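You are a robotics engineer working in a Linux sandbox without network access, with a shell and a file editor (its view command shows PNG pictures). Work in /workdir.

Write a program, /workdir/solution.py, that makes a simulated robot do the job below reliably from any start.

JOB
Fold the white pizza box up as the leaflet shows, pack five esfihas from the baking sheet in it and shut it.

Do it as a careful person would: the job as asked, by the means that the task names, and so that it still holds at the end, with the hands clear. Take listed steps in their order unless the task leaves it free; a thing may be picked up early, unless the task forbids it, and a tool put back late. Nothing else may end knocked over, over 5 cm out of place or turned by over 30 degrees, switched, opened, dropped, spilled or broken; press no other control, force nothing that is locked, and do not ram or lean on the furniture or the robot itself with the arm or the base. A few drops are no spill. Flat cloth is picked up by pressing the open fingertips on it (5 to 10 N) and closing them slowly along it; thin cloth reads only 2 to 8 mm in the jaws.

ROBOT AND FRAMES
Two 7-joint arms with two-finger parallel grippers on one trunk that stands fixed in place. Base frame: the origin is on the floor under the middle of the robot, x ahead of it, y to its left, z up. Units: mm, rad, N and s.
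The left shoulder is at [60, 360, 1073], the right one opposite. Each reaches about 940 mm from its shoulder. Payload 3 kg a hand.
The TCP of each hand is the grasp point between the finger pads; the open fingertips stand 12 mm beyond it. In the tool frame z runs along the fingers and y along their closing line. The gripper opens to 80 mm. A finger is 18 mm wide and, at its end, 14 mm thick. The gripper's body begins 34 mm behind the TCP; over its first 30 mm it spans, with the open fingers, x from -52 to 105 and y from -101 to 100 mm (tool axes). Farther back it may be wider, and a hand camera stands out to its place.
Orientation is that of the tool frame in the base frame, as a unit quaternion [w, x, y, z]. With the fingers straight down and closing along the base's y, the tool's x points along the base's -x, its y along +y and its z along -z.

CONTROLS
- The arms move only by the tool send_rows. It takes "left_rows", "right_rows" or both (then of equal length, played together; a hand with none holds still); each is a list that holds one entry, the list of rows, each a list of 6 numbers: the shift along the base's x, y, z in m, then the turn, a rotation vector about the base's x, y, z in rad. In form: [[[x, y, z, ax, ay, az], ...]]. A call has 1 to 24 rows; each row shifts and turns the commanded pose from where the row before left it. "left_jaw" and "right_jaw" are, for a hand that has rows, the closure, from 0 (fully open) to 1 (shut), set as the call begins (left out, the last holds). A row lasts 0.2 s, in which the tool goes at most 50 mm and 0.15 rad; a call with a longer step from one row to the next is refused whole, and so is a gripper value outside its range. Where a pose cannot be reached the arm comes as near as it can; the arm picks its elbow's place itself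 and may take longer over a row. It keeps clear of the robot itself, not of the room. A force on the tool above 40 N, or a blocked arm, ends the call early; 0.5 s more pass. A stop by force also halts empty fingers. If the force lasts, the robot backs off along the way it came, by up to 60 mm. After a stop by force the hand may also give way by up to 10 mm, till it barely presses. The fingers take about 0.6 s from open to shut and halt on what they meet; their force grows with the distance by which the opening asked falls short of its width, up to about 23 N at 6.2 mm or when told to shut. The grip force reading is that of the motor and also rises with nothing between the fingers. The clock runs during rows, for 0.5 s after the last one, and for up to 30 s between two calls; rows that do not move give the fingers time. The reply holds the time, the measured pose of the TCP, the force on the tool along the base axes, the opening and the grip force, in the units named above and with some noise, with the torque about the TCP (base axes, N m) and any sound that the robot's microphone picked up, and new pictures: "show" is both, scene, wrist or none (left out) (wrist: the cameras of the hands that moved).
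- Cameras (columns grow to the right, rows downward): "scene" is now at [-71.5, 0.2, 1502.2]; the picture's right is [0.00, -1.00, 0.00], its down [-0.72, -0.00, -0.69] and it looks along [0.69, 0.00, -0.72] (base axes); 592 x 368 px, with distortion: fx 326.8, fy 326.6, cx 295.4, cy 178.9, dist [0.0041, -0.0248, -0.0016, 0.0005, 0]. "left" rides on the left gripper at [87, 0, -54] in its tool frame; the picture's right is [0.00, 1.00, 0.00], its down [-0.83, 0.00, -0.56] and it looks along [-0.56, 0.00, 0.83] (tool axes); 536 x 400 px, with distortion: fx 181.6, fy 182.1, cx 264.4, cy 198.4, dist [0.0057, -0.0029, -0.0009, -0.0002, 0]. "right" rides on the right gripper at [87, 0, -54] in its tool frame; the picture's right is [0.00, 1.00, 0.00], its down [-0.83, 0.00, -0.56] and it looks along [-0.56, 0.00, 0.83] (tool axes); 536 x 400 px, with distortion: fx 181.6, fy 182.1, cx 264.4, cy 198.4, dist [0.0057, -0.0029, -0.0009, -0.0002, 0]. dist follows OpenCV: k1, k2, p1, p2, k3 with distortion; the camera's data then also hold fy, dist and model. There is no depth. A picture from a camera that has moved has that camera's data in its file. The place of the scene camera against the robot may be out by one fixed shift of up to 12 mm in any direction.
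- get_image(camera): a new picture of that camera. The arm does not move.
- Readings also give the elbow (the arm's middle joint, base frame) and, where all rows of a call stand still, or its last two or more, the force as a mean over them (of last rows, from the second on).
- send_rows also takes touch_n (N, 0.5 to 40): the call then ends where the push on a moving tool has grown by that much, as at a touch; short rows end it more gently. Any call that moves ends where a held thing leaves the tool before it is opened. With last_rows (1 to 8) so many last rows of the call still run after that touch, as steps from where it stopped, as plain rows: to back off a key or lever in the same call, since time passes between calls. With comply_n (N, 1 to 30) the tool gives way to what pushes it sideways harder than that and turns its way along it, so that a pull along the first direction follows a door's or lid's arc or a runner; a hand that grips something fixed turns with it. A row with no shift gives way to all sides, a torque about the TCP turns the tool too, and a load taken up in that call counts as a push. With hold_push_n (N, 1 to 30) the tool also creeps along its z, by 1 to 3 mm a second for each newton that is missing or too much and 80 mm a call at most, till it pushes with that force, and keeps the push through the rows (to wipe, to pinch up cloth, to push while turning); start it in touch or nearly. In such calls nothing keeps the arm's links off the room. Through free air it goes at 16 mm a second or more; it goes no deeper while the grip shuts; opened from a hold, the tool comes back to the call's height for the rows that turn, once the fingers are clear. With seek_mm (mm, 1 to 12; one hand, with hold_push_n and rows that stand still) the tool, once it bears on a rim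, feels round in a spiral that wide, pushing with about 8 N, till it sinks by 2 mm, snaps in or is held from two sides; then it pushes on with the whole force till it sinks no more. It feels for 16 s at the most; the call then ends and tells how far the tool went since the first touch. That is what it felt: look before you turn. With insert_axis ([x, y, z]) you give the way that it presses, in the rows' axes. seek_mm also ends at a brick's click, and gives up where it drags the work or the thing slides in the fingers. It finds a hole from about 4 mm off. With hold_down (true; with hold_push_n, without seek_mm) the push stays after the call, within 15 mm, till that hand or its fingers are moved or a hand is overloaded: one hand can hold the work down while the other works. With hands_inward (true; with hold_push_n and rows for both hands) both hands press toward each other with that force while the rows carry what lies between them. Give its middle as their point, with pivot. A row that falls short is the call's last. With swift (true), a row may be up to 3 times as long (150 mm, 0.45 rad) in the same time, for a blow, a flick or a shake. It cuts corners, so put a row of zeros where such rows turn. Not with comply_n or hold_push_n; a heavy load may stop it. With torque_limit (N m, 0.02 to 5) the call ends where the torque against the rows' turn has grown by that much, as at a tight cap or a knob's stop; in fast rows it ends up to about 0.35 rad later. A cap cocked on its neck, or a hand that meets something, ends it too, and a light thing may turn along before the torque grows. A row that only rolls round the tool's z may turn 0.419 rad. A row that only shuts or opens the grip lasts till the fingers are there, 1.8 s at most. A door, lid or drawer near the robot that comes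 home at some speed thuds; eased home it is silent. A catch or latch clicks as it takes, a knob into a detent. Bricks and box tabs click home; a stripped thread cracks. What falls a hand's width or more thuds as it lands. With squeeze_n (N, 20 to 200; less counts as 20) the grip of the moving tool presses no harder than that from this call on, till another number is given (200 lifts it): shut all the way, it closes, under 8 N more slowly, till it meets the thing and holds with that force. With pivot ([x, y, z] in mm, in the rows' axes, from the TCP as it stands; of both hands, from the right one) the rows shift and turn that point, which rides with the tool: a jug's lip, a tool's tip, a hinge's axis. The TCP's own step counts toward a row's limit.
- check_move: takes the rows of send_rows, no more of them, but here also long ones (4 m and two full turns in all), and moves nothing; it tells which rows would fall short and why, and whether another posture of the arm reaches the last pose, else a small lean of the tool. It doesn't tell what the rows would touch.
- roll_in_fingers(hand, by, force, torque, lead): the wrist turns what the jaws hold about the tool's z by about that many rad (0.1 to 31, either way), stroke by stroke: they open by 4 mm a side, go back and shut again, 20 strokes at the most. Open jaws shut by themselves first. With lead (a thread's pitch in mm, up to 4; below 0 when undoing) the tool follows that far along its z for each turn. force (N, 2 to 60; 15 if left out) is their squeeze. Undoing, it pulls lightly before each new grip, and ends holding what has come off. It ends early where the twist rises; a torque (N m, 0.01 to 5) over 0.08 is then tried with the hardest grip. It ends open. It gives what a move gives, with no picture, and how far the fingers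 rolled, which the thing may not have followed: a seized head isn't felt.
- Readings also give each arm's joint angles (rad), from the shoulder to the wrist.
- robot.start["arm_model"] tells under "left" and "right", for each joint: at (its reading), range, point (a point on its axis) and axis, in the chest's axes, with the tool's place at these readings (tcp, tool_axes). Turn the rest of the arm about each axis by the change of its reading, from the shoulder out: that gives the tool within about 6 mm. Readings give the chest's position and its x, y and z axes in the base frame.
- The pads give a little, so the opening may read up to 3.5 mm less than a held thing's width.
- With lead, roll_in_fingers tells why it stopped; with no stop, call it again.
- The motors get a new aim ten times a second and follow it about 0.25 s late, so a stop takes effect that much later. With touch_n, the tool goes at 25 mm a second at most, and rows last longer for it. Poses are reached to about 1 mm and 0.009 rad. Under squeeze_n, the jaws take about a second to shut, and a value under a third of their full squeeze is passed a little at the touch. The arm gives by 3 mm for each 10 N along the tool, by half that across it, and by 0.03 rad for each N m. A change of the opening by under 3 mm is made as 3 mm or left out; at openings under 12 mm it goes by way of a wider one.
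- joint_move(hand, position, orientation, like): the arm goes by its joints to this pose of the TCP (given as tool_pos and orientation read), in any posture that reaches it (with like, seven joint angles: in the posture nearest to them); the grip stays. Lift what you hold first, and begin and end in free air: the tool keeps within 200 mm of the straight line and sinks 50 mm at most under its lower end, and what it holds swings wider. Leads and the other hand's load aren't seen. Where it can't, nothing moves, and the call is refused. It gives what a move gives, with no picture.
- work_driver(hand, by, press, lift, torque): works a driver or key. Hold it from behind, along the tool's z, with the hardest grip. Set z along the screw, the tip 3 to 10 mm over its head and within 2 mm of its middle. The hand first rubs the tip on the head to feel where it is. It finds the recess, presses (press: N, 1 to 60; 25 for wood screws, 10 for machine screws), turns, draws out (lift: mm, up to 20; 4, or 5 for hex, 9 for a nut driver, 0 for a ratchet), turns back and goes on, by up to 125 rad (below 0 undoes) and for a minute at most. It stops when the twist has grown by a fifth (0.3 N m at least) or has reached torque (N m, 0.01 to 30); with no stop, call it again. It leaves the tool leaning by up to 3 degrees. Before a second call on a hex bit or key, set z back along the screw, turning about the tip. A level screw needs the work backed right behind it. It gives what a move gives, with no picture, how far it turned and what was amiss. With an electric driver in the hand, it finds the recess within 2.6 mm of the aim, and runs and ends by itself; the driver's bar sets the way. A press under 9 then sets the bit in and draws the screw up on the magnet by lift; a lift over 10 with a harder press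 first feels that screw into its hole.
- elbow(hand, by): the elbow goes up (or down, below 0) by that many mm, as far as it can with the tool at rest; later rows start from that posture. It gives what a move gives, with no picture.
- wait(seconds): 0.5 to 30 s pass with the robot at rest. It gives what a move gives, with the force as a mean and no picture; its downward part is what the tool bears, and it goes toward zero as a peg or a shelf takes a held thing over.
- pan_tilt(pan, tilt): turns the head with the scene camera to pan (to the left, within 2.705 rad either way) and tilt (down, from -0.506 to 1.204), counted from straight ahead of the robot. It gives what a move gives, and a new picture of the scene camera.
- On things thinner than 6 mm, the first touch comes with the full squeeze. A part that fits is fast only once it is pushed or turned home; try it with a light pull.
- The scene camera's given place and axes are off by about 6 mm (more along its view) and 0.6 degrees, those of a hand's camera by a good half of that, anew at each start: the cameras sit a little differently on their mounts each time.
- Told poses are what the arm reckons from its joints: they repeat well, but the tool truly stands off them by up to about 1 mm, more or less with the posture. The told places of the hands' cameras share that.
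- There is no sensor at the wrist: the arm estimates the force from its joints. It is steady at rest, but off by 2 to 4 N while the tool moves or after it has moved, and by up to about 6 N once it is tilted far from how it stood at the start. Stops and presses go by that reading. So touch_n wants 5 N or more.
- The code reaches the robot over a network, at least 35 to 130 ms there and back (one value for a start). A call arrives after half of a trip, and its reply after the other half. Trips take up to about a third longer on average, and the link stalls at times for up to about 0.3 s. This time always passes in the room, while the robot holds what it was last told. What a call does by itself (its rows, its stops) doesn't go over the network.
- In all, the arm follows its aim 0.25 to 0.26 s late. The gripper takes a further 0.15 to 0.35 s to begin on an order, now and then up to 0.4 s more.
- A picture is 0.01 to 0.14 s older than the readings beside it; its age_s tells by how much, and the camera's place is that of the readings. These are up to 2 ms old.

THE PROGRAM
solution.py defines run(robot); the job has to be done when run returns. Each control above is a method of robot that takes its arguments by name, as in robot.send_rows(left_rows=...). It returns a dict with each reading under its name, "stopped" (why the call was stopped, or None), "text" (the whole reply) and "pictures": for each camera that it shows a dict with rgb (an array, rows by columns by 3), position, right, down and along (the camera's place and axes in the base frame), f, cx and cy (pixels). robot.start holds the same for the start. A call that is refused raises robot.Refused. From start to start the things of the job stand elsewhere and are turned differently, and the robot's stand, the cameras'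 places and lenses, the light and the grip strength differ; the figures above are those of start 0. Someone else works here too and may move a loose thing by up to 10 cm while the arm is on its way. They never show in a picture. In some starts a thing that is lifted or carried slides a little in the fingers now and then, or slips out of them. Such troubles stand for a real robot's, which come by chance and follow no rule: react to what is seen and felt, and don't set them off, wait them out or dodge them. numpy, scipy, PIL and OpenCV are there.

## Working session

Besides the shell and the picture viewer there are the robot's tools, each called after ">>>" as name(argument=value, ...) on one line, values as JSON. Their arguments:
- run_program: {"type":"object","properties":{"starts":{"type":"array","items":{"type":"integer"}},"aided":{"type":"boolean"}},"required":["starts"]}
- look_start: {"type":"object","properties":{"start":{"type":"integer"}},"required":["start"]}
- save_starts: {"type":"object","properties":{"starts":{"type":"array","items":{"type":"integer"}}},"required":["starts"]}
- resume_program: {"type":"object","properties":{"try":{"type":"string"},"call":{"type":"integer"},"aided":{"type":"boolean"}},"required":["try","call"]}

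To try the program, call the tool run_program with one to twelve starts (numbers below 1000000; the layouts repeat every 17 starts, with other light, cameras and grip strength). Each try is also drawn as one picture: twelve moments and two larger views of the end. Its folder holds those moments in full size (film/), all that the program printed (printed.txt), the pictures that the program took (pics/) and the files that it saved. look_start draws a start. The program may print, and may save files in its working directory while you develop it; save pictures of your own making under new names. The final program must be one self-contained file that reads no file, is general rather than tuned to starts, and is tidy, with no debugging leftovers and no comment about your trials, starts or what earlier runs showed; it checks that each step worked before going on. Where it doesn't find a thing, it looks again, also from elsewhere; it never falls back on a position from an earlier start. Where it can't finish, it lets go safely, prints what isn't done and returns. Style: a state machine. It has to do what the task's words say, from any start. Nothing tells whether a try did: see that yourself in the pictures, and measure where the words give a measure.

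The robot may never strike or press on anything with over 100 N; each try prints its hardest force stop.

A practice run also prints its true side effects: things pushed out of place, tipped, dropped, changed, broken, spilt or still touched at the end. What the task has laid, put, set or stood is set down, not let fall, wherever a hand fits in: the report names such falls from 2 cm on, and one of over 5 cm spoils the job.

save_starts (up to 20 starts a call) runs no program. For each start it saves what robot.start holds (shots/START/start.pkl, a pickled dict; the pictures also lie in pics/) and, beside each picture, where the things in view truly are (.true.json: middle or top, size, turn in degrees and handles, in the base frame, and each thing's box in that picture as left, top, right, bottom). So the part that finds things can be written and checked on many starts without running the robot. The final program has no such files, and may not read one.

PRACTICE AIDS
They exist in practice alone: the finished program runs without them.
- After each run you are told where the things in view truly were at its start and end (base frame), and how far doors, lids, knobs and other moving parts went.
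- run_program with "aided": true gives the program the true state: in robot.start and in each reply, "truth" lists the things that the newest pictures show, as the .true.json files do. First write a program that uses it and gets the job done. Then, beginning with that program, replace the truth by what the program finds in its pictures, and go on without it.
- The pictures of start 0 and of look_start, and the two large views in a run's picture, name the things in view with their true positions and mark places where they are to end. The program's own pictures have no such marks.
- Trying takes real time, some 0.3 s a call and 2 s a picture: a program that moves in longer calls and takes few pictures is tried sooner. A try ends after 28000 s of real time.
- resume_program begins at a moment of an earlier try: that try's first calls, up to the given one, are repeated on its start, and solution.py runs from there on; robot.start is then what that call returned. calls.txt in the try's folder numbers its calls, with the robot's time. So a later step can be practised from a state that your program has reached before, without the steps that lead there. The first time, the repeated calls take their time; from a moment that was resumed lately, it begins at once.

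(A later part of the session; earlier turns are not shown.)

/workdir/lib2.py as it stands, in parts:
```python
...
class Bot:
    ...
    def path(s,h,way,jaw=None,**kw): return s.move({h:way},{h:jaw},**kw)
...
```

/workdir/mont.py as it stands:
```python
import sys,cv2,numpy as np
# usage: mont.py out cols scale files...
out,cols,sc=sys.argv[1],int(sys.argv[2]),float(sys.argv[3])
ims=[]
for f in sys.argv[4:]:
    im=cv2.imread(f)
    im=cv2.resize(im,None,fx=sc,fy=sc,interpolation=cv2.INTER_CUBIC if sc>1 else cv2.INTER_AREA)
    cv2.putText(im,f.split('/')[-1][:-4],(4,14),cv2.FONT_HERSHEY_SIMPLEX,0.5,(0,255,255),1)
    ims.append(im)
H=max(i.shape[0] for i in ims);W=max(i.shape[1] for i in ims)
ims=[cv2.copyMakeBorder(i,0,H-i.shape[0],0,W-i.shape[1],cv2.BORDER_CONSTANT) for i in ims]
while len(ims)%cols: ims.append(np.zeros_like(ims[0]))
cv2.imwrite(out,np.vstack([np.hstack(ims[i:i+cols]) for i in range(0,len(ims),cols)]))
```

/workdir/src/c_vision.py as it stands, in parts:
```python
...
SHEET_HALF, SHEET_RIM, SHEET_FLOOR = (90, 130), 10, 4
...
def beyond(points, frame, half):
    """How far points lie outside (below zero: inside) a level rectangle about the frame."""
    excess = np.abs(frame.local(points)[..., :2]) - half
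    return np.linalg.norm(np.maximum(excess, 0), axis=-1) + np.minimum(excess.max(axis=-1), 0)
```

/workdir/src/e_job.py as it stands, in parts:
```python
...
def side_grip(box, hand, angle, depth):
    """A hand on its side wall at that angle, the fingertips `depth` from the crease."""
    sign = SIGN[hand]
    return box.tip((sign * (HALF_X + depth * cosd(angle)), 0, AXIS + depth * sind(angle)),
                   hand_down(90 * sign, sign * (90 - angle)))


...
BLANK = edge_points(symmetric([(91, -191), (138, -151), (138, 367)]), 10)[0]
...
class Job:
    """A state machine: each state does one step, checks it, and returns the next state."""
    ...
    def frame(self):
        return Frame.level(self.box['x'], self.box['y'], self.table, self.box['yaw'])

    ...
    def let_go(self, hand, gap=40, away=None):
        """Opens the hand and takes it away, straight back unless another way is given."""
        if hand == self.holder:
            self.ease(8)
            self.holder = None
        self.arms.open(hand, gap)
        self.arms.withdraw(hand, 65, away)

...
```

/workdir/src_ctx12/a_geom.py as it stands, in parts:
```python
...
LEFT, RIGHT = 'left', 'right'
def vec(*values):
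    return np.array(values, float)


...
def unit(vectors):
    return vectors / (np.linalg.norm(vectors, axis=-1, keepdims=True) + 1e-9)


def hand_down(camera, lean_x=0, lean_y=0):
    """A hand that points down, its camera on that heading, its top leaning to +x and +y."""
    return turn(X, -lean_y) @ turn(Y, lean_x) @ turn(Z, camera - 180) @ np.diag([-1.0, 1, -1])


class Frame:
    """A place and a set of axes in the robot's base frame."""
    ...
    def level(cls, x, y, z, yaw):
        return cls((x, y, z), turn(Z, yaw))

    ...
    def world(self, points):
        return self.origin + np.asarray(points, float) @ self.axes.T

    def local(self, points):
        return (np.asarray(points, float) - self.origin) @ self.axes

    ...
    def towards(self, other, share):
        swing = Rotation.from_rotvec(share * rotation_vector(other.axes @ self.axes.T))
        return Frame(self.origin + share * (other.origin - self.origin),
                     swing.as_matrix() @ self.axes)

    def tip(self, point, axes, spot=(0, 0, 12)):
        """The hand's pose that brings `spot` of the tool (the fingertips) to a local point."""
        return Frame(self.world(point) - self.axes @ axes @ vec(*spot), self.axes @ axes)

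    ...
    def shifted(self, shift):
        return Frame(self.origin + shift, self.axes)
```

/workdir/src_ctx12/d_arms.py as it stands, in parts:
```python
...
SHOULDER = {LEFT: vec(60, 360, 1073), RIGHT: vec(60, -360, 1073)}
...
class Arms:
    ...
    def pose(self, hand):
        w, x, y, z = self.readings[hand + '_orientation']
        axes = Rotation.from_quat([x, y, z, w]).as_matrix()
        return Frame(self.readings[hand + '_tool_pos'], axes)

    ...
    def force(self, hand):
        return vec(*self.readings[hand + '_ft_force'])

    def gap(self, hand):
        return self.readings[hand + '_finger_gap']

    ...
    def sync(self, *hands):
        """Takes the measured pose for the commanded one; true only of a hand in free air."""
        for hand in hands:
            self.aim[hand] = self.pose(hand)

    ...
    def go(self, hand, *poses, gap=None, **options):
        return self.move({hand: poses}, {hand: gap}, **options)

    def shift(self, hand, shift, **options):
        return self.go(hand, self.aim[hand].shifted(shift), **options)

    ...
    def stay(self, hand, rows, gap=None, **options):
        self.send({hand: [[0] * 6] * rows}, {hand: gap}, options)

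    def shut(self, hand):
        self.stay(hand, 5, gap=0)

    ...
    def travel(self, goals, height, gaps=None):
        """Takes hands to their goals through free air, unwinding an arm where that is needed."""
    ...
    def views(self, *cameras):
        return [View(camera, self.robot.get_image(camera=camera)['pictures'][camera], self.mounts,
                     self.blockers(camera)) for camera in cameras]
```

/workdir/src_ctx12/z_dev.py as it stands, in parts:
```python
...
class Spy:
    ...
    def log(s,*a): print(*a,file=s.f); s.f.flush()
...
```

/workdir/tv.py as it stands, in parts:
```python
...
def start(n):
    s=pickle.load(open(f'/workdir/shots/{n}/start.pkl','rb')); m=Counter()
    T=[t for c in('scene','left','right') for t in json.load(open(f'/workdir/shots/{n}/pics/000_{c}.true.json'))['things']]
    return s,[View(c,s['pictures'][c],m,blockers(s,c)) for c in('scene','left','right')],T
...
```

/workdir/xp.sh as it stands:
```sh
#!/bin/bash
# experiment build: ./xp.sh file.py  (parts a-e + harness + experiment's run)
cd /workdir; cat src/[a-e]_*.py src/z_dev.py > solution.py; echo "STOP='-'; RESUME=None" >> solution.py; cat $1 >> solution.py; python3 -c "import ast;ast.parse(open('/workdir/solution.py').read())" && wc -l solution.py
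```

View /workdir/tmp/a.png

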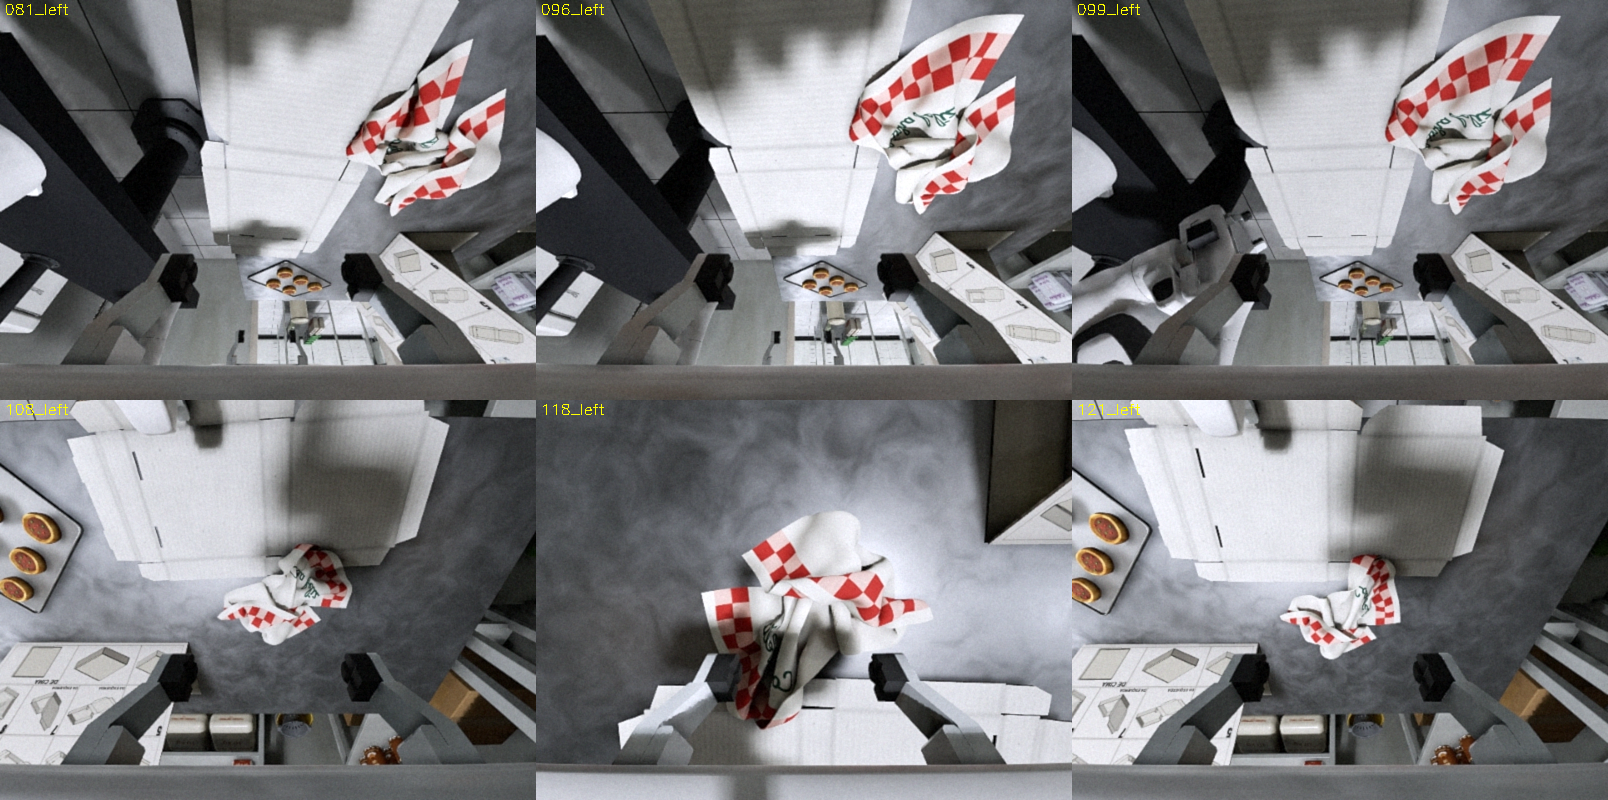

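```bash
cd /workdir; cat > tmp/xh.py <<'EOF'
def setup(robot):
    global spy,job,arms
    spy=Spy(robot); spy.start.update(spy.wait(seconds=0.5)); job=spy.job=Job(spy); arms=job.arms
    job.edge=Frame.level(445,220,740,0); job.sheet=Frame.level(584,-151,740,45); job.calibrated=True
def truthbox():
    arms.views('scene'); t=spy.T['box']; job.box.update(x=t['centre'][0],y=t['centre'][1],yaw=t['yaw']); return job.frame
def towel():
    t=spy.T.get('checked towel'); return t and (t.get('centre'),)
def pressdown(h,pose,F):
    arms.go(h,pose(14),step=15); arms.sync(h); f=arms.force(h)[2]; z=4
    for _ in range(5):
        arms.go(h,pose(z),step=4); m=F-(arms.force(h)[2]-f)
        if m<3: break
        z-=min(m/3,4)
EOF
cat tmp/xh.py > tmp/x7.py; cat >> tmp/x7.py <<'EOF'
def run(robot):
    setup(robot); job.holder=RIGHT; start=truthbox(); print(start.origin,start.yaw)
    try:
        goal=Frame.level(545,235,740,32)
        arms.go(RIGHT,*[side_grip(start.towards(goal,s).shifted(z*Z),RIGHT,a,17) for s,z,a in((0,2,60),(.5,2,70),(1,2,70),(1,.5,55))],step=15,twist=5)
        job.let_go(RIGHT); box=truthbox(); print(box.origin,box.yaw)
        arms.travel({LEFT:box.tip((130,170,130),hand_down(0,10))},880,{LEFT:80}); arms.views(LEFT)
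        f=lambda z:box.tip((40,170,z),hand_down(180,-22))
        arms.travel({LEFT:box.tip((180,190,120),hand_down(0,22))},860)
        arms.travel({RIGHT:f(70)},850,{RIGHT:0}); pressdown(RIGHT,f,8); arms.views(RIGHT)
        at=lambda x,y,z:box.tip((x,y,z),hand_down(0,22))
        arms.go(LEFT,at(112,170,80),gap=60); arms.views(LEFT); arms.go(LEFT,at(112,170,10),step=15); arms.shut(LEFT); print('gap',arms.gap(LEFT))
        arms.go(LEFT,at(112,170,22),step=6); arms.sync(LEFT); F0=arms.force(LEFT); G0=arms.force(RIGHT)
        for i in range(1,20):
            with suppress(Shortfall): arms.go(LEFT,at(112,170,22+9*i),step=4.5)
            F=np.linalg.norm(arms.force(LEFT)-F0); print('%.0f/%.0f'%(F,(arms.force(RIGHT)-G0)[2]),end=' ')
            if i%4==0: arms.views(RIGHT)
            if F>26: break
        for _ in range(3): arms.stay(LEFT,20); print('> %.0f g%.1f'%(np.linalg.norm(arms.force(LEFT)-F0),arms.gap(LEFT)),end=' ')
        arms.views(RIGHT,LEFT,'scene')
    except Setback as e: print(e); arms.views(RIGHT,LEFT,'scene')
EOF
./xp.sh tmp/x7.py
```

```text
2035 solution.py
```

>>> resume_program(try="083_start1021", call=81, aided=true)

```text
start 1021: the program ran to its end; ended at 295 s after 15 calls; force stops 0; side effects: check towel was pushed out of place; picture: runs/085_start1021/film.png
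truly, at the start (base frame, mm): white pizza box middle [642.0, 257.0, 745.0], turned -32.0 degrees; esfiha middle [672.0, -180.0, 753.0], turned 145.0 degrees; white pizza box inside top [643.0, 259.0, 746.0], turned -32.0 degrees; esfiha middle [556.0, -63.0, 753.0], turned -135.0 degrees; esfiha middle [614.0, -122.0, 753.0], turned 5.0 degrees; esfiha middle [524.0, -150.0, 753.0], turned -65.0 degrees; esfiha middle [584.0, -211.0, 753.0], turned 75.0 degrees; white pizza box front wall middle [578.0, 153.0, 745.0], turned to -0.0 degrees (shut 90.0, open 0.0); baking sheet middle [584.0, -151.0, 745.0], turned -135.0 degrees; white pizza box wall top middle [566.0, 133.0, 745.0], turned to -0.0 degrees (shut 90.0, open 0.0); white pizza box inner wall middle [553.0, 113.0, 745.0], turned to -0.0 degrees (shut 90.0, open 0.0); white pizza box right front ear middle [677.0, 91.0, 748.0], turned to -0.0 degrees (shut 90.0, open 0.0); white pizza box right side middle [742.0, 196.0, 748.0], turned to -0.0 degrees (shut 90.0, open 0.0); white pizza box left front ear middle [478.0, 213.0, 742.0], turned to 0.2 degrees (shut 90.0, open 0.0); white pizza box left side middle [543.0, 319.0, 742.0], turned to 0.1 degrees (shut 90.0, open 0.0); white pizza box back wall middle [707.0, 362.0, 745.0], turned to 0.0 degrees (shut 90.0, open 0.0)
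truly, at the end (base frame, mm): white pizza box middle [544.0, 237.0, 742.0], turned 32.0 degrees; esfiha middle [672.0, -180.0, 753.0], turned 145.0 degrees; white pizza box inside top [544.0, 238.0, 744.0], turned 32.0 degrees; esfiha middle [556.0, -63.0, 753.0], turned -135.0 degrees; esfiha middle [614.0, -122.0, 753.0], turned 5.0 degrees; esfiha middle [524.0, -150.0, 753.0], turned -65.0 degrees; esfiha middle [584.0, -211.0, 753.0], turned 75.0 degrees; white pizza box back wall middle [480.0, 341.0, 743.0], turned to 1.1 degrees (shut 90.0, open 0.0); white pizza box lid middle [418.0, 440.0, 745.0], turned to 0.2 degrees (shut 90.0, open 0.0); white pizza box right back ear middle [579.0, 402.0, 744.0], turned to -0.1 degrees (shut 90.0, open 0.0); white pizza box right lid wing middle [508.0, 499.0, 746.0], turned to -0.0 degrees (shut 90.0, open 0.0); checked towel middle [659.0, 409.0, 755.0], its own corners [[519.0, 452.0, 741.0], [651.0, 557.0, 741.0], [701.0, 504.0, 742.0], [725.0, 276.0, 760.0]], 33% lying open; white pizza box left back ear middle [388.0, 282.0, 758.0], turned to -0.0 degrees (shut 90.0, open 0.0); white pizza box left lid wing middle [325.0, 385.0, 744.0], turned to 0.0 degrees (shut 90.0, open 0.0); white pizza box lid flap middle [358.0, 535.0, 748.0], turned to 1.4 degrees (shut 90.0, open 0.0); white pizza box right side middle [644.0, 299.0, 744.0], turned to 1.0 degrees (shut 90.0, open 0.0)
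truly, parts that move: white pizza box front wall turns from 90 (shut) to 0 (open) degrees: -0 at the start, -0 to 1.8 on the way, 0.6 at the end; white pizza box wall top turns from 90 (shut) to 0 (open) degrees: -0 at the start, -0 to 0.4 on the way, 0.4 at the end; white pizza box inner wall turns from 90 (shut) to 0 (open) degrees: -0 at the start, -0 to 0.1 on the way, 0.1 at the end; white pizza box right front ear turns from 90 (shut) to 0 (open) degrees: -0 at the start, -0 to 1.2 on the way, 1.2 at the end; white pizza box right side turns from 90 (shut) to 0 (open) degrees: -0 at the start, -0 to 1.1 on the way, 1 at the end; white pizza box left front ear turns from 90 (shut) to 0 (open) degrees: 0.2 at the start, 0.2 to 1.7 on the way, 1.1 at the end; white pizza box left side turns from 90 (shut) to 0 (open) degrees: 0.1 at the start, 0.1 to 106.5 on the way, 52.5 at the end; white pizza box back wall turns from 90 (shut) to 0 (open) degrees: 0 at the start, -1.6 to 2.1 on the way, 1.1 at the end
[515. 225. 740.] 3.0000000000000004
[544. 237. 740.] 32.0
the right hand fell short of its aim
```

```bash
cd /workdir; cat runs/085_start1021/log.txt | cut -c1-250; ls runs/085_start1021/pics/*.png | tail -8; python3 mont.py tmp/a.png 3 1.0 $(ls runs/085_start1021/pics/*.png | tail -6)
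```

```text
  3  R[-63 -43  17] F[ 1 -2  1] g2.5/38 J[ 0.5  0.8  0.4  1.8 -1.9  0.4  0.4] | NS=55 box 545 236 742 y32 t0  
  4 let_go:1147 R[-60 -42  20] F[5 1 7] g38.4/0 J[ 0.5  0.8  0.4  1.8 -1.9  0.4  0.4] | NS=52  
  5 let_go:1148 R[-95 -62  69] F[ 1 -1 -1] g39.6/0 J[ 0.5  0.6  0.4  2.  -1.8  0.4  0.4] |   
  7  L[131 170 130] F[ 0 -1  1] g80.0/0 |   
  9  L[180 190 120] F[ 0 -1  0] g80.0/0 |   
  10  R[-144   -3  150] F[ 0 -1 -2] g39.6/0 |   
  11 UNWIND right [ 1.2  1.3 -0.2  0.5  0.   1.   0.6] 
  12  R[ 38 169 112] F[-2 -2 -1] g0.0/29 |   
runs/085_start1021/pics/109_scene.png
runs/085_start1021/pics/113_scene.png
runs/085_start1021/pics/115_left.png
runs/085_start1021/pics/120_right.png
runs/085_start1021/pics/121_left.png
runs/085_start1021/pics/122_scene.png
```

View /workdir/tmp/a.png

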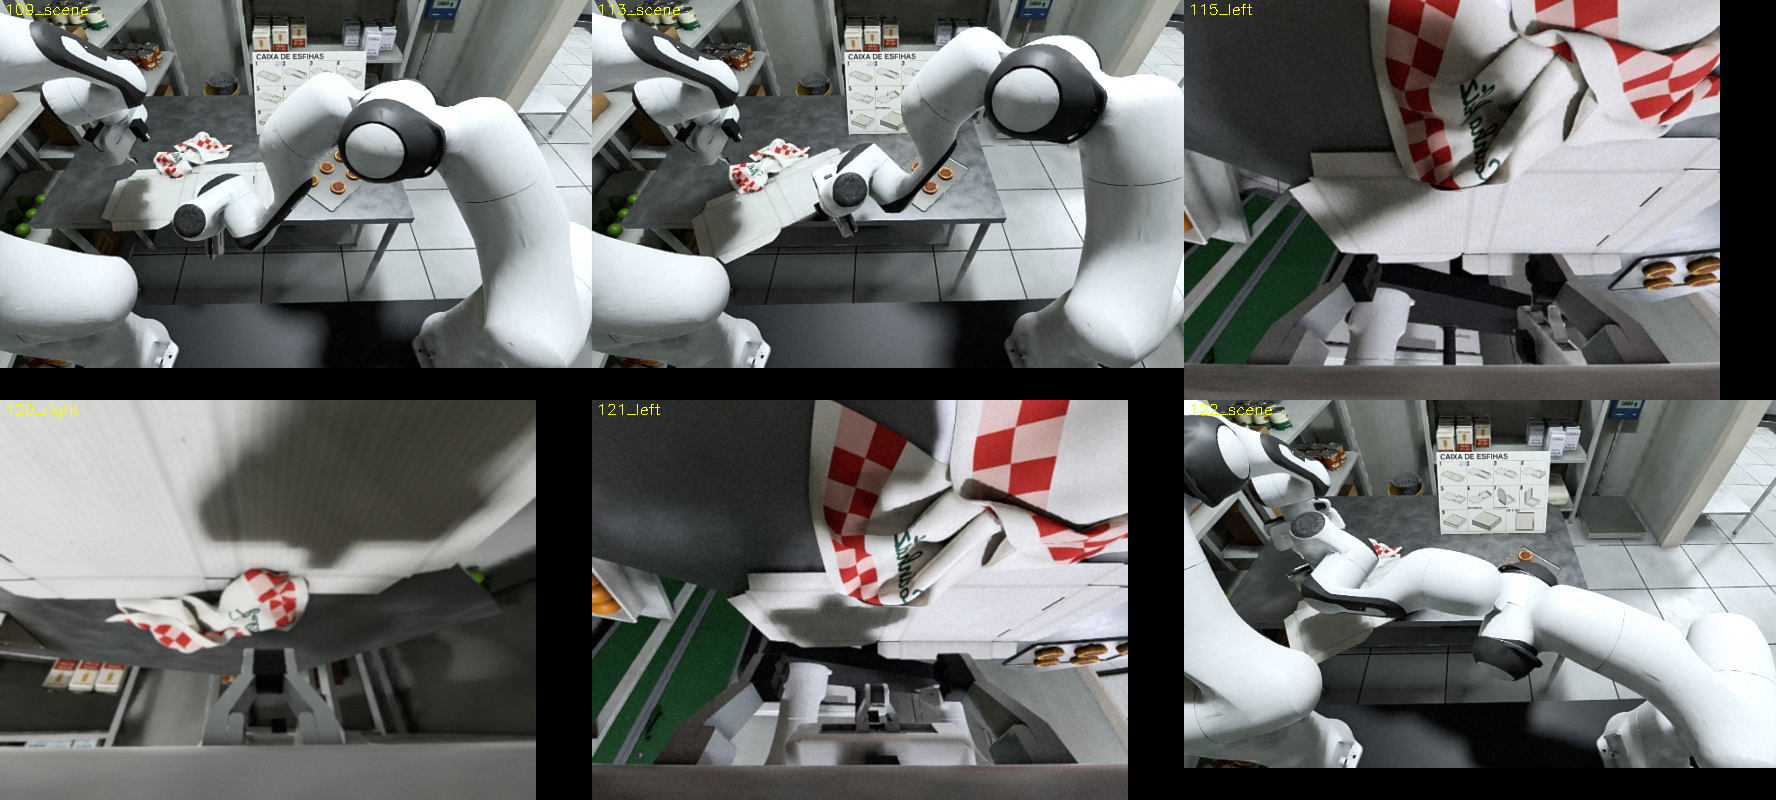

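```bash
cd /workdir; sed -i 's/goal=Frame.level(545,235,740,32)/goal=Frame.level(555,225,740,45)/; s/box.tip((40,170,z),hand_down(180,-22))/box.tip((40,180,z),hand_down(180,-27,-6))/; s/at(112,170/at(112,182/g' tmp/x7.py; sed -i 's/job.let_go(RIGHT); box=truthbox()/job.let_go(RIGHT); arms.shift(RIGHT,40*Z); box=truthbox()/' tmp/x7.py; ./xp.sh tmp/x7.py; python3 - <<'EOF'
import sys; sys.path.insert(0,'tmp')
from rv import *
box=Frame.level(555,225,740,45)
for z in (3,70,110):
    p=box.tip((40,180,z),hand_down(180,-27,-6)); print(p.origin,np.linalg.norm(p.world((0,0,-215))-SHOULDER[RIGHT]))
print(beyond(box.world(BLANK),Frame.level(584,-151,740,45),SHEET_HALF).min())
EOF
```

```text
2035 solution.py
[452.9 375.9 753.6] 746.3076728874971
[452.9 375.9 820.6] 737.6979788404121
[452.9 375.9 860.6] 735.4252830945971
20.22100402368303
```

>>> resume_program(try="083_start1021", call=81, aided=true)

```text
start 1021: the program ran to its end; ended at 321 s after 40 calls; force stops 1, the hardest at 40 N; side effects: check towel was pushed out of place; esfiha box lid is still touched; check towel is still touched; picture: runs/086_start1021/film.png
truly, at the start (base frame, mm): white pizza box middle [642.0, 257.0, 745.0], turned -32.0 degrees; esfiha middle [672.0, -180.0, 753.0], turned 145.0 degrees; white pizza box inside top [643.0, 259.0, 746.0], turned -32.0 degrees; esfiha middle [556.0, -63.0, 753.0], turned -135.0 degrees; esfiha middle [614.0, -122.0, 753.0], turned 5.0 degrees; esfiha middle [524.0, -150.0, 753.0], turned -65.0 degrees; esfiha middle [584.0, -211.0, 753.0], turned 75.0 degrees; white pizza box front wall middle [578.0, 153.0, 745.0], turned to -0.0 degrees (shut 90.0, open 0.0); baking sheet middle [584.0, -151.0, 745.0], turned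 -135.0 degrees; white pizza box wall top middle [566.0, 133.0, 745.0], turned to -0.0 degrees (shut 90.0, open 0.0); white pizza box inner wall middle [553.0, 113.0, 745.0], turned to -0.0 degrees (shut 90.0, open 0.0); white pizza box right front ear middle [677.0, 91.0, 748.0], turned to -0.0 degrees (shut 90.0, open 0.0); white pizza box right side middle [742.0, 196.0, 748.0], turned to -0.0 degrees (shut 90.0, open 0.0); white pizza box left front ear middle [478.0, 213.0, 742.0], turned to 0.2 degrees (shut 90.0, open 0.0); white pizza box left side middle [543.0, 319.0, 742.0], turned to 0.1 degrees (shut 90.0, open 0.0); white pizza box back wall middle [707.0, 362.0, 745.0], turned to 0.0 degrees (shut 90.0, open 0.0)
truly, at the end (base frame, mm): white pizza box middle [548.0, 240.0, 814.0], turned 51.0 degrees; esfiha middle [672.0, -180.0, 753.0], turned 145.0 degrees; white pizza box inside top [546.0, 242.0, 815.0], turned 51.0 degrees; white pizza box back wall middle [467.0, 324.0, 777.0], turned to -3.6 degrees (shut 90.0, open 0.0); white pizza box right back ear middle [536.0, 409.0, 818.0], turned to -1.8 degrees (shut 90.0, open 0.0); white pizza box lid middle [393.0, 404.0, 733.0], turned to -1.5 degrees (shut 90.0, open 0.0); white pizza box right lid wing middle [455.0, 484.0, 770.0], turned to 1.1 degrees (shut 90.0, open 0.0); checked towel middle [577.0, 439.0, 795.0], its own corners [[474.0, 444.0, 777.0], [507.0, 497.0, 776.0], [559.0, 533.0, 777.0], [673.0, 337.0, 758.0]], 20% lying open; white pizza box right side middle [617.0, 326.0, 855.0], turned to 0.2 degrees (shut 90.0, open 0.0); white pizza box left lid wing middle [328.0, 327.0, 694.0], turned to 0.0 degrees (shut 90.0, open 0.0); white pizza box lid flap middle [323.0, 481.0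, 691.0], turned to 1.0 degrees (shut 90.0, open 0.0); white pizza box left side middle [477.0, 160.0, 791.0], turned to 52.2 degrees (shut 90.0, open 0.0); white pizza box right front ear middle [699.0, 241.0, 893.0], turned to 1.0 degrees (shut 90.0, open 0.0); white pizza box front wall middle [630.0, 157.0, 851.0], turned to 0.6 degrees (shut 90.0, open 0.0); white pizza box wall top middle [646.0, 141.0, 858.0], turned to 0.4 degrees (shut 90.0, open 0.0); white pizza box left front ear middle [560.0, 76.0, 828.0], turned to 1.1 degrees (shut 90.0, open 0.0)
truly, parts that move: white pizza box front wall turns from 90 (shut) to 0 (open) degrees: -0 at the start, -0 to 0.7 on the way, 0.6 at the end; white pizza box wall top turns from 90 (shut) to 0 (open) degrees: -0 at the start, -0 to 0.4 on the way, 0.4 at the end; white pizza box inner wall turns from 90 (shut) to 0 (open) degrees: -0 at the start, -0 to 0.1 on the way, 0.1 at the end; white pizza box right front ear turns from 90 (shut) to 0 (open) degrees: -0 at the start, -0 to 1 on the way, 1 at the end; white pizza box right side turns from 90 (shut) to 0 (open) degrees: -0 at the start, -0 to 1.1 on the way, 0.2 at the end; white pizza box left front ear turns from 90 (shut) to 0 (open) degrees: 0.2 at the start, 0.2 to 1.1 on the way, 1.1 at the end; white pizza box left side turns from 90 (shut) to 0 (open) degrees: 0.1 at the start, 0.1 to 55.1 on the way, 52.2 at the end; white pizza box back wall turns from 90 (shut) to 0 (open) degrees: 0 at the start, -4.8 to 1.3 on the way, -3.6 at the end
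[515. 225. 740.] 3.0000000000000004
[555. 227. 740.] 45.0
gap 8.1
5/2 8/4 11/10 14/13 11/10 13/14 8/11 11/15 11/18 14/22 15/21 18/25 stopped in row 2 (right hand): the force on the tool passed its limit at 40 N (the readings are from after the stop); the commanded pose is now the measured one
```

```bash
cd /workdir; cat runs/086_start1021/log.txt | cut -c1-200; python3 mont.py tmp/a.png 3 1.0 $(ls runs/086_start1021/pics/*.png | tail -9)
```

```text
  3  R[-39 -73  17] F[ 0 -1  2] g2.5/38 J[ 0.4  0.8  0.4  1.8 -2.1  0.2  0.2] | NS=55 box 555 227 742 y45 t0  
  4 let_go:1147 R[-37 -71  20] F[4 3 7] g38.4/0 J[ 0.4  0.8  0.4  1.8 -2.   0.2  0.2] | NS=52  
  5 let_go:1148 R[-68 -98  69] F[ 0 -1 -1] g39.6/0 J[ 0.4  0.6  0.4  2.  -2.   0.2  0.3] |   
  6  R[-67 -98 110] F[ 0 -2 -2] g39.6/0 J[ 0.4  0.5  0.4  2.1 -1.8  0.1  0.1] |   
  8  L[131 170 130] F[-1 -1  0] g80.0/0 |   
  10  L[180 191 120] F[-1 -1  0] g80.0/0 |   
  11  R[-145   -2  150] F[ 0 -1  0] g39.6/0 |   
  12 UNWIND right [ 1.4  1.  -0.5  1.2  0.6  0.5  0.1] 
  13  R[ 40 179  70] F[-1 -2  0] g0.0/30 |   
  14  R[ 41 181  15] F[-1 -2 -1] g0.0/29 |   
  15  R[ 40 180   9] F[-1  1  6] g0.0/29 |   
  17  L[112 182  80] F[ 0 -2  1] g60.0/0 |   
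  19  L[112 181  11] F[ 0 -3  0] g60.0/0 | FBE=-2  
  20  L[113 181  12] F[ 0 -2  5] g8.1/37 | FBE=2 FWg=-3  
  21  L[111 180  20] F[ 0 -4 -4] g4.6/24 | BW=-2 FWg=0 box 558 231 745 y46 t2  
  22  L[112 182  29] F[-1 -5 -9] g4.6/24 | box 558 233 753 y47 t5  
  23  L[113 183  39] F[ -2   0 -11] g3.7/38 | FBE=1 box 558 230 754 y46 t5  
  24  L[112 182  47] F[  0   0 -14] g3.7/39 | box 556 229 765 y46 t9  
  25  L[112 183  55] F[  0  -2 -18] g3.7/38 | box 554 228 773 y45 t12  
  27  L[112 183  64] F[ -1  -2 -15] g3.5/38 | box 555 228 769 y45 t11  
  28  L[111 183  76] F[ -3   0 -17] g3.2/38 | BW=-4 box 553 227 775 y44 t13  
  29  L[113 181  88] F[ -2  -7 -11] g3.2/39 | FWg=2 box 556 234 773 y47 t12  
  30  L[112 181  96] F[ -2  -5 -15] g3.2/38 | box 554 234 782 y48 t16  
  32  L[112 181 105] F[ -2  -5 -15] g3.2/38 | FWg=6 box 552 234 787 y48 t18  
  33  L[111 181 113] F[ -3  -5 -18] g3.2/38 | box 549 234 795 y49 t21  
  34  L[110 181 122] F[ -6  -7 -18] g3.2/38 | box 549 236 797 y49 t21  
  35  L[109 181 129] F[ -7  -7 -21] g3.2/38 | box 547 237 805 y50 t25  
  37  L[109 180 133] F[-4 -4 -7] g3.2/38 | FBE=-2 FWg=1 box 547 239 816 y51 t28 stopped in row 2 (right hand): the force on the tool passed its limit at 40 N (the readings are from after the 
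```

View /workdir/tmp/a.png

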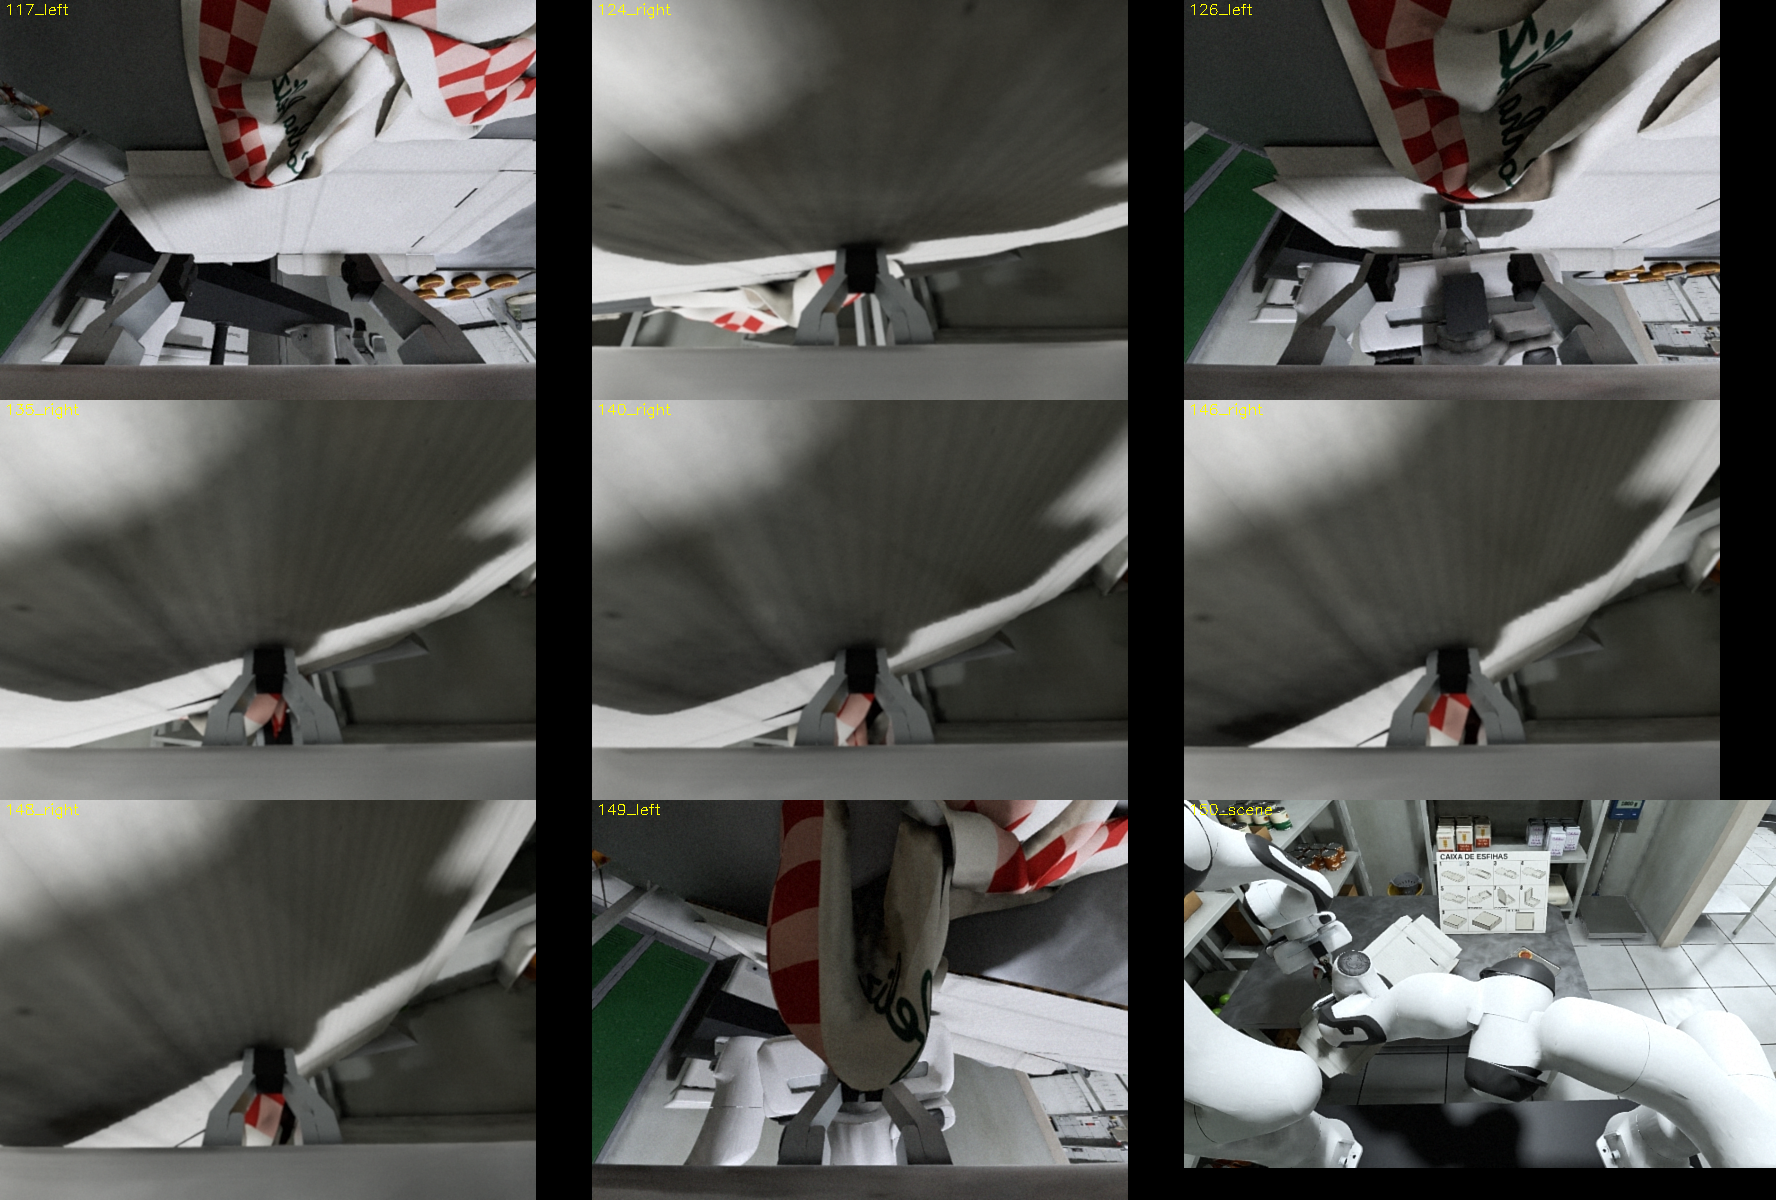

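```bash
cd /workdir; cat >> tmp/xh.py <<'EOF'
def corner(tag=''):
    try:
        c=lambda n:vec(*spy.T[n]['centre']); ex=unit(c('far wing')-c('near wing')) if abs(spy.T['far wing']['now'])<8 and 'near wing' in spy.fresh else None
        t=spy.T['checked towel']; cs=[v for k,v in t.items() if 'corner' in k][0]
        spy.log('CORNER',tag,cs[0],'box',job.frame.local(vec(*cs[0])),'lid',spy.T['lid']['centre'],'wing',spy.T['far wing']['centre'],spy.T['far wing']['now'],'towel',t['centre'])
    except Exception as e: spy.log('CORNER?',repr(e),list(spy.T))
EOF
cat tmp/xh.py > tmp/x7.py; cat >> tmp/x7.py <<'EOF'
def run(robot):
    setup(robot); job.holder=RIGHT; start=truthbox(); print(start.origin,start.yaw)
    try:
        goal=Frame.level(590,200,740,40)
        arms.go(RIGHT,*[side_grip(start.towards(goal,s).shifted(z*Z),RIGHT,a,17) for s,z,a in((0,2,60),(.5,2,70),(1,2,70),(1,.5,55))],step=15,twist=5)
        job.let_go(RIGHT); arms.shift(RIGHT,40*Z); box=truthbox(); print(box.origin,box.yaw)
        f=lambda z,x=68:box.tip((x,190,z),hand_down(195,-28,-8))
        at=lambda x,y,z:box.tip((x,y,z),hand_down(0,26))
        arms.travel({LEFT:at(118,190,80)},860,{LEFT:60}); arms.views(LEFT); corner(); arms.go(LEFT,at(116,190,10),step=15); arms.shut(LEFT); print('gap',arms.gap(LEFT))
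        arms.go(LEFT,at(128,190,18),step=6)
        arms.travel({RIGHT:f(40,30)},850,{RIGHT:0}); arms.go(RIGHT,f(20,55),step=15); pressdown(RIGHT,f,4); arms.views(LEFT); corner()
        arms.sync(LEFT); F0=arms.force(LEFT); G0=arms.force(RIGHT)
        for i in range(1,24):
            with suppress(Shortfall): arms.go(LEFT,at(124,190,18+6*i),step=3)
            F=np.linalg.norm(arms.force(LEFT)-F0); G=np.linalg.norm(arms.force(RIGHT)); print('%.0f/%.0f'%(F,G),end=' '); corner(i)
            if F>24 or G>28:
                arms.stay(LEFT,20); F=np.linalg.norm(arms.force(LEFT)-F0); G=np.linalg.norm(arms.force(RIGHT)); print('(%.0f/%.0f)'%(F,G),end=' ')
            if F>31 or G>34: break
        for _ in range(2): arms.stay(LEFT,20); print('> %.0f g%.1f'%(np.linalg.norm(arms.force(LEFT)-F0),arms.gap(LEFT)),end=' '); corner()
        arms.views(RIGHT,LEFT,'scene')
    except Setback as e: print(e); arms.views(RIGHT,LEFT,'scene')
    corner()
EOF
./xp.sh tmp/x7.py;  python3 - <<'EOF'
import sys; sys.path.insert(0,'tmp')
from rv import *
box=Frame.level(590,200,740,40)
for z in (3,70,110):
    p=box.tip((68,190,z),hand_down(195,-28,-8)); print(p.origin,np.linalg.norm(p.world((0,0,-215))-SHOULDER[RIGHT]),p.world([(52,100,-34),(52,-100,-34),(105,0,-64)])[:,2])
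print(beyond(box.world(BLANK),Frame.level(584,-151,740,45),SHEET_HALF).min())
EOF
```

```text
2042 solution.py
[516.6 384.5 753.5] 780.453384267101 [759.4 756.6 758.5]
[516.6 384.5 820.5] 771.9926227309123 [826.4 823.6 825.5]
[516.6 384.5 860.5] 769.6823324311227 [866.4 863.6 865.5]
12.23583803380258
```

>>> resume_program(try="083_start1021", call=81, aided=true)

```text
start 1021: the program ran to its end; ended at 357 s after 53 calls; force stops 0; side effects: check towel was pushed out of place; esfiha box lid is still touched; check towel is still touched; picture: runs/087_start1021/film.png
truly, at the start (base frame, mm): white pizza box middle [642.0, 257.0, 745.0], turned -32.0 degrees; esfiha middle [672.0, -180.0, 753.0], turned 145.0 degrees; white pizza box inside top [643.0, 259.0, 746.0], turned -32.0 degrees; esfiha middle [556.0, -63.0, 753.0], turned -135.0 degrees; esfiha middle [614.0, -122.0, 753.0], turned 5.0 degrees; esfiha middle [524.0, -150.0, 753.0], turned -65.0 degrees; esfiha middle [584.0, -211.0, 753.0], turned 75.0 degrees; white pizza box front wall middle [578.0, 153.0, 745.0], turned to -0.0 degrees (shut 90.0, open 0.0); baking sheet middle [584.0, -151.0, 745.0], turned -135.0 degrees; white pizza box wall top middle [566.0, 133.0, 745.0], turned to -0.0 degrees (shut 90.0, open 0.0); white pizza box inner wall middle [553.0, 113.0, 745.0], turned to -0.0 degrees (shut 90.0, open 0.0); white pizza box right front ear middle [677.0, 91.0, 748.0], turned to -0.0 degrees (shut 90.0, open 0.0); white pizza box right side middle [742.0, 196.0, 748.0], turned to -0.0 degrees (shut 90.0, open 0.0); white pizza box left front ear middle [478.0, 213.0, 742.0], turned to 0.2 degrees (shut 90.0, open 0.0); white pizza box left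 side middle [543.0, 319.0, 742.0], turned to 0.1 degrees (shut 90.0, open 0.0); white pizza box back wall middle [707.0, 362.0, 745.0], turned to 0.0 degrees (shut 90.0, open 0.0)
truly, at the end (base frame, mm): white pizza box middle [595.0, 232.0, 774.0], turned 43.0 degrees; esfiha middle [672.0, -181.0, 753.0], turned 145.0 degrees; white pizza box inside top [594.0, 233.0, 776.0], turned 43.0 degrees; esfiha middle [557.0, -64.0, 753.0], turned -135.0 degrees; esfiha middle [614.0, -122.0, 753.0], turned 5.0 degrees; esfiha middle [524.0, -151.0, 753.0], turned -66.0 degrees; esfiha middle [585.0, -212.0, 753.0], turned 74.0 degrees; white pizza box back wall middle [513.0, 322.0, 768.0], turned to -2.9 degrees (shut 90.0, open 0.0); white pizza box right back ear middle [597.0, 399.0, 791.0], turned to -1.3 degrees (shut 90.0, open 0.0); white pizza box right lid wing middle [512.0, 483.0, 771.0], turned to 6.7 degrees (shut 90.0, open 0.0); white pizza box lid middle [437.0, 409.0, 749.0], turned to -4.6 degrees (shut 90.0, open 0.0); checked towel middle [639.0, 422.0, 791.0], its own corners [[532.0, 439.0, 768.0], [550.0, 472.0, 788.0], [639.0, 524.0, 761.0], [719.0, 311.0, 760.0]], 21% lying open; white pizza box left lid wing middle [358.0, 339.0, 728.0], turned to 1.4 degrees (shut 90.0, open 0.0); white pizza box right side middle [679.0, 310.0, 797.0], turned to 0.5 degrees (shut 90.0, open 0.0); white pizza box lid flap middle [365.0, 493.0, 730.0], turned to 1.2 degrees (shut 90.0, open 0.0); white pizza box left side middle [514.0, 157.0, 769.0], turned to 51.8 degrees (shut 90.0, open 0.0)
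truly, parts that move: white pizza box front wall turns from 90 (shut) to 0 (open) degrees: -0 at the start, -0 to 0.7 on the way, 0.6 at the end; white pizza box wall top turns from 90 (shut) to 0 (open) degrees: -0 at the start, -0 to 0.4 on the way, 0.4 at the end; white pizza box inner wall turns from 90 (shut) to 0 (open) degrees: -0 at the start, -0 to 0.1 on the way, 0.1 at the end; white pizza box right front ear turns from 90 (shut) to 0 (open) degrees: -0 at the start, -0 to -0 on the way, -0 at the end; white pizza box right side turns from 90 (shut) to 0 (open) degrees: -0 at the start, -0 to 1.1 on the way, 0.5 at the end; white pizza box left front ear turns from 90 (shut) to 0 (open) degrees: 0.2 at the start, 0.2 to 1.1 on the way, 1.1 at the end; white pizza box left side turns from 90 (shut) to 0 (open) degrees: 0.1 at the start, 0.1 to 55.1 on the way, 51.8 at the end; white pizza box back wall turns from 90 (shut) to 0 (open) degrees: 0 at the start, -2.9 to 1.3 on the way, -2.9 at the end
[515. 225. 740.] 3.0000000000000004
[591. 201. 740.] 39.0
gap 3.0
3/3 4/4 6/6 7/10 8/11 11/15 14/17 14/21 9/15 12/18 15/21 15/22 18/25 20/28 (19/28) 12/16 12/18 15/22 18/25 20/28 (19/29) 21/29 (21/30) 24/36 (23/35) > 23 g2.3 > 23 g2.3
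```

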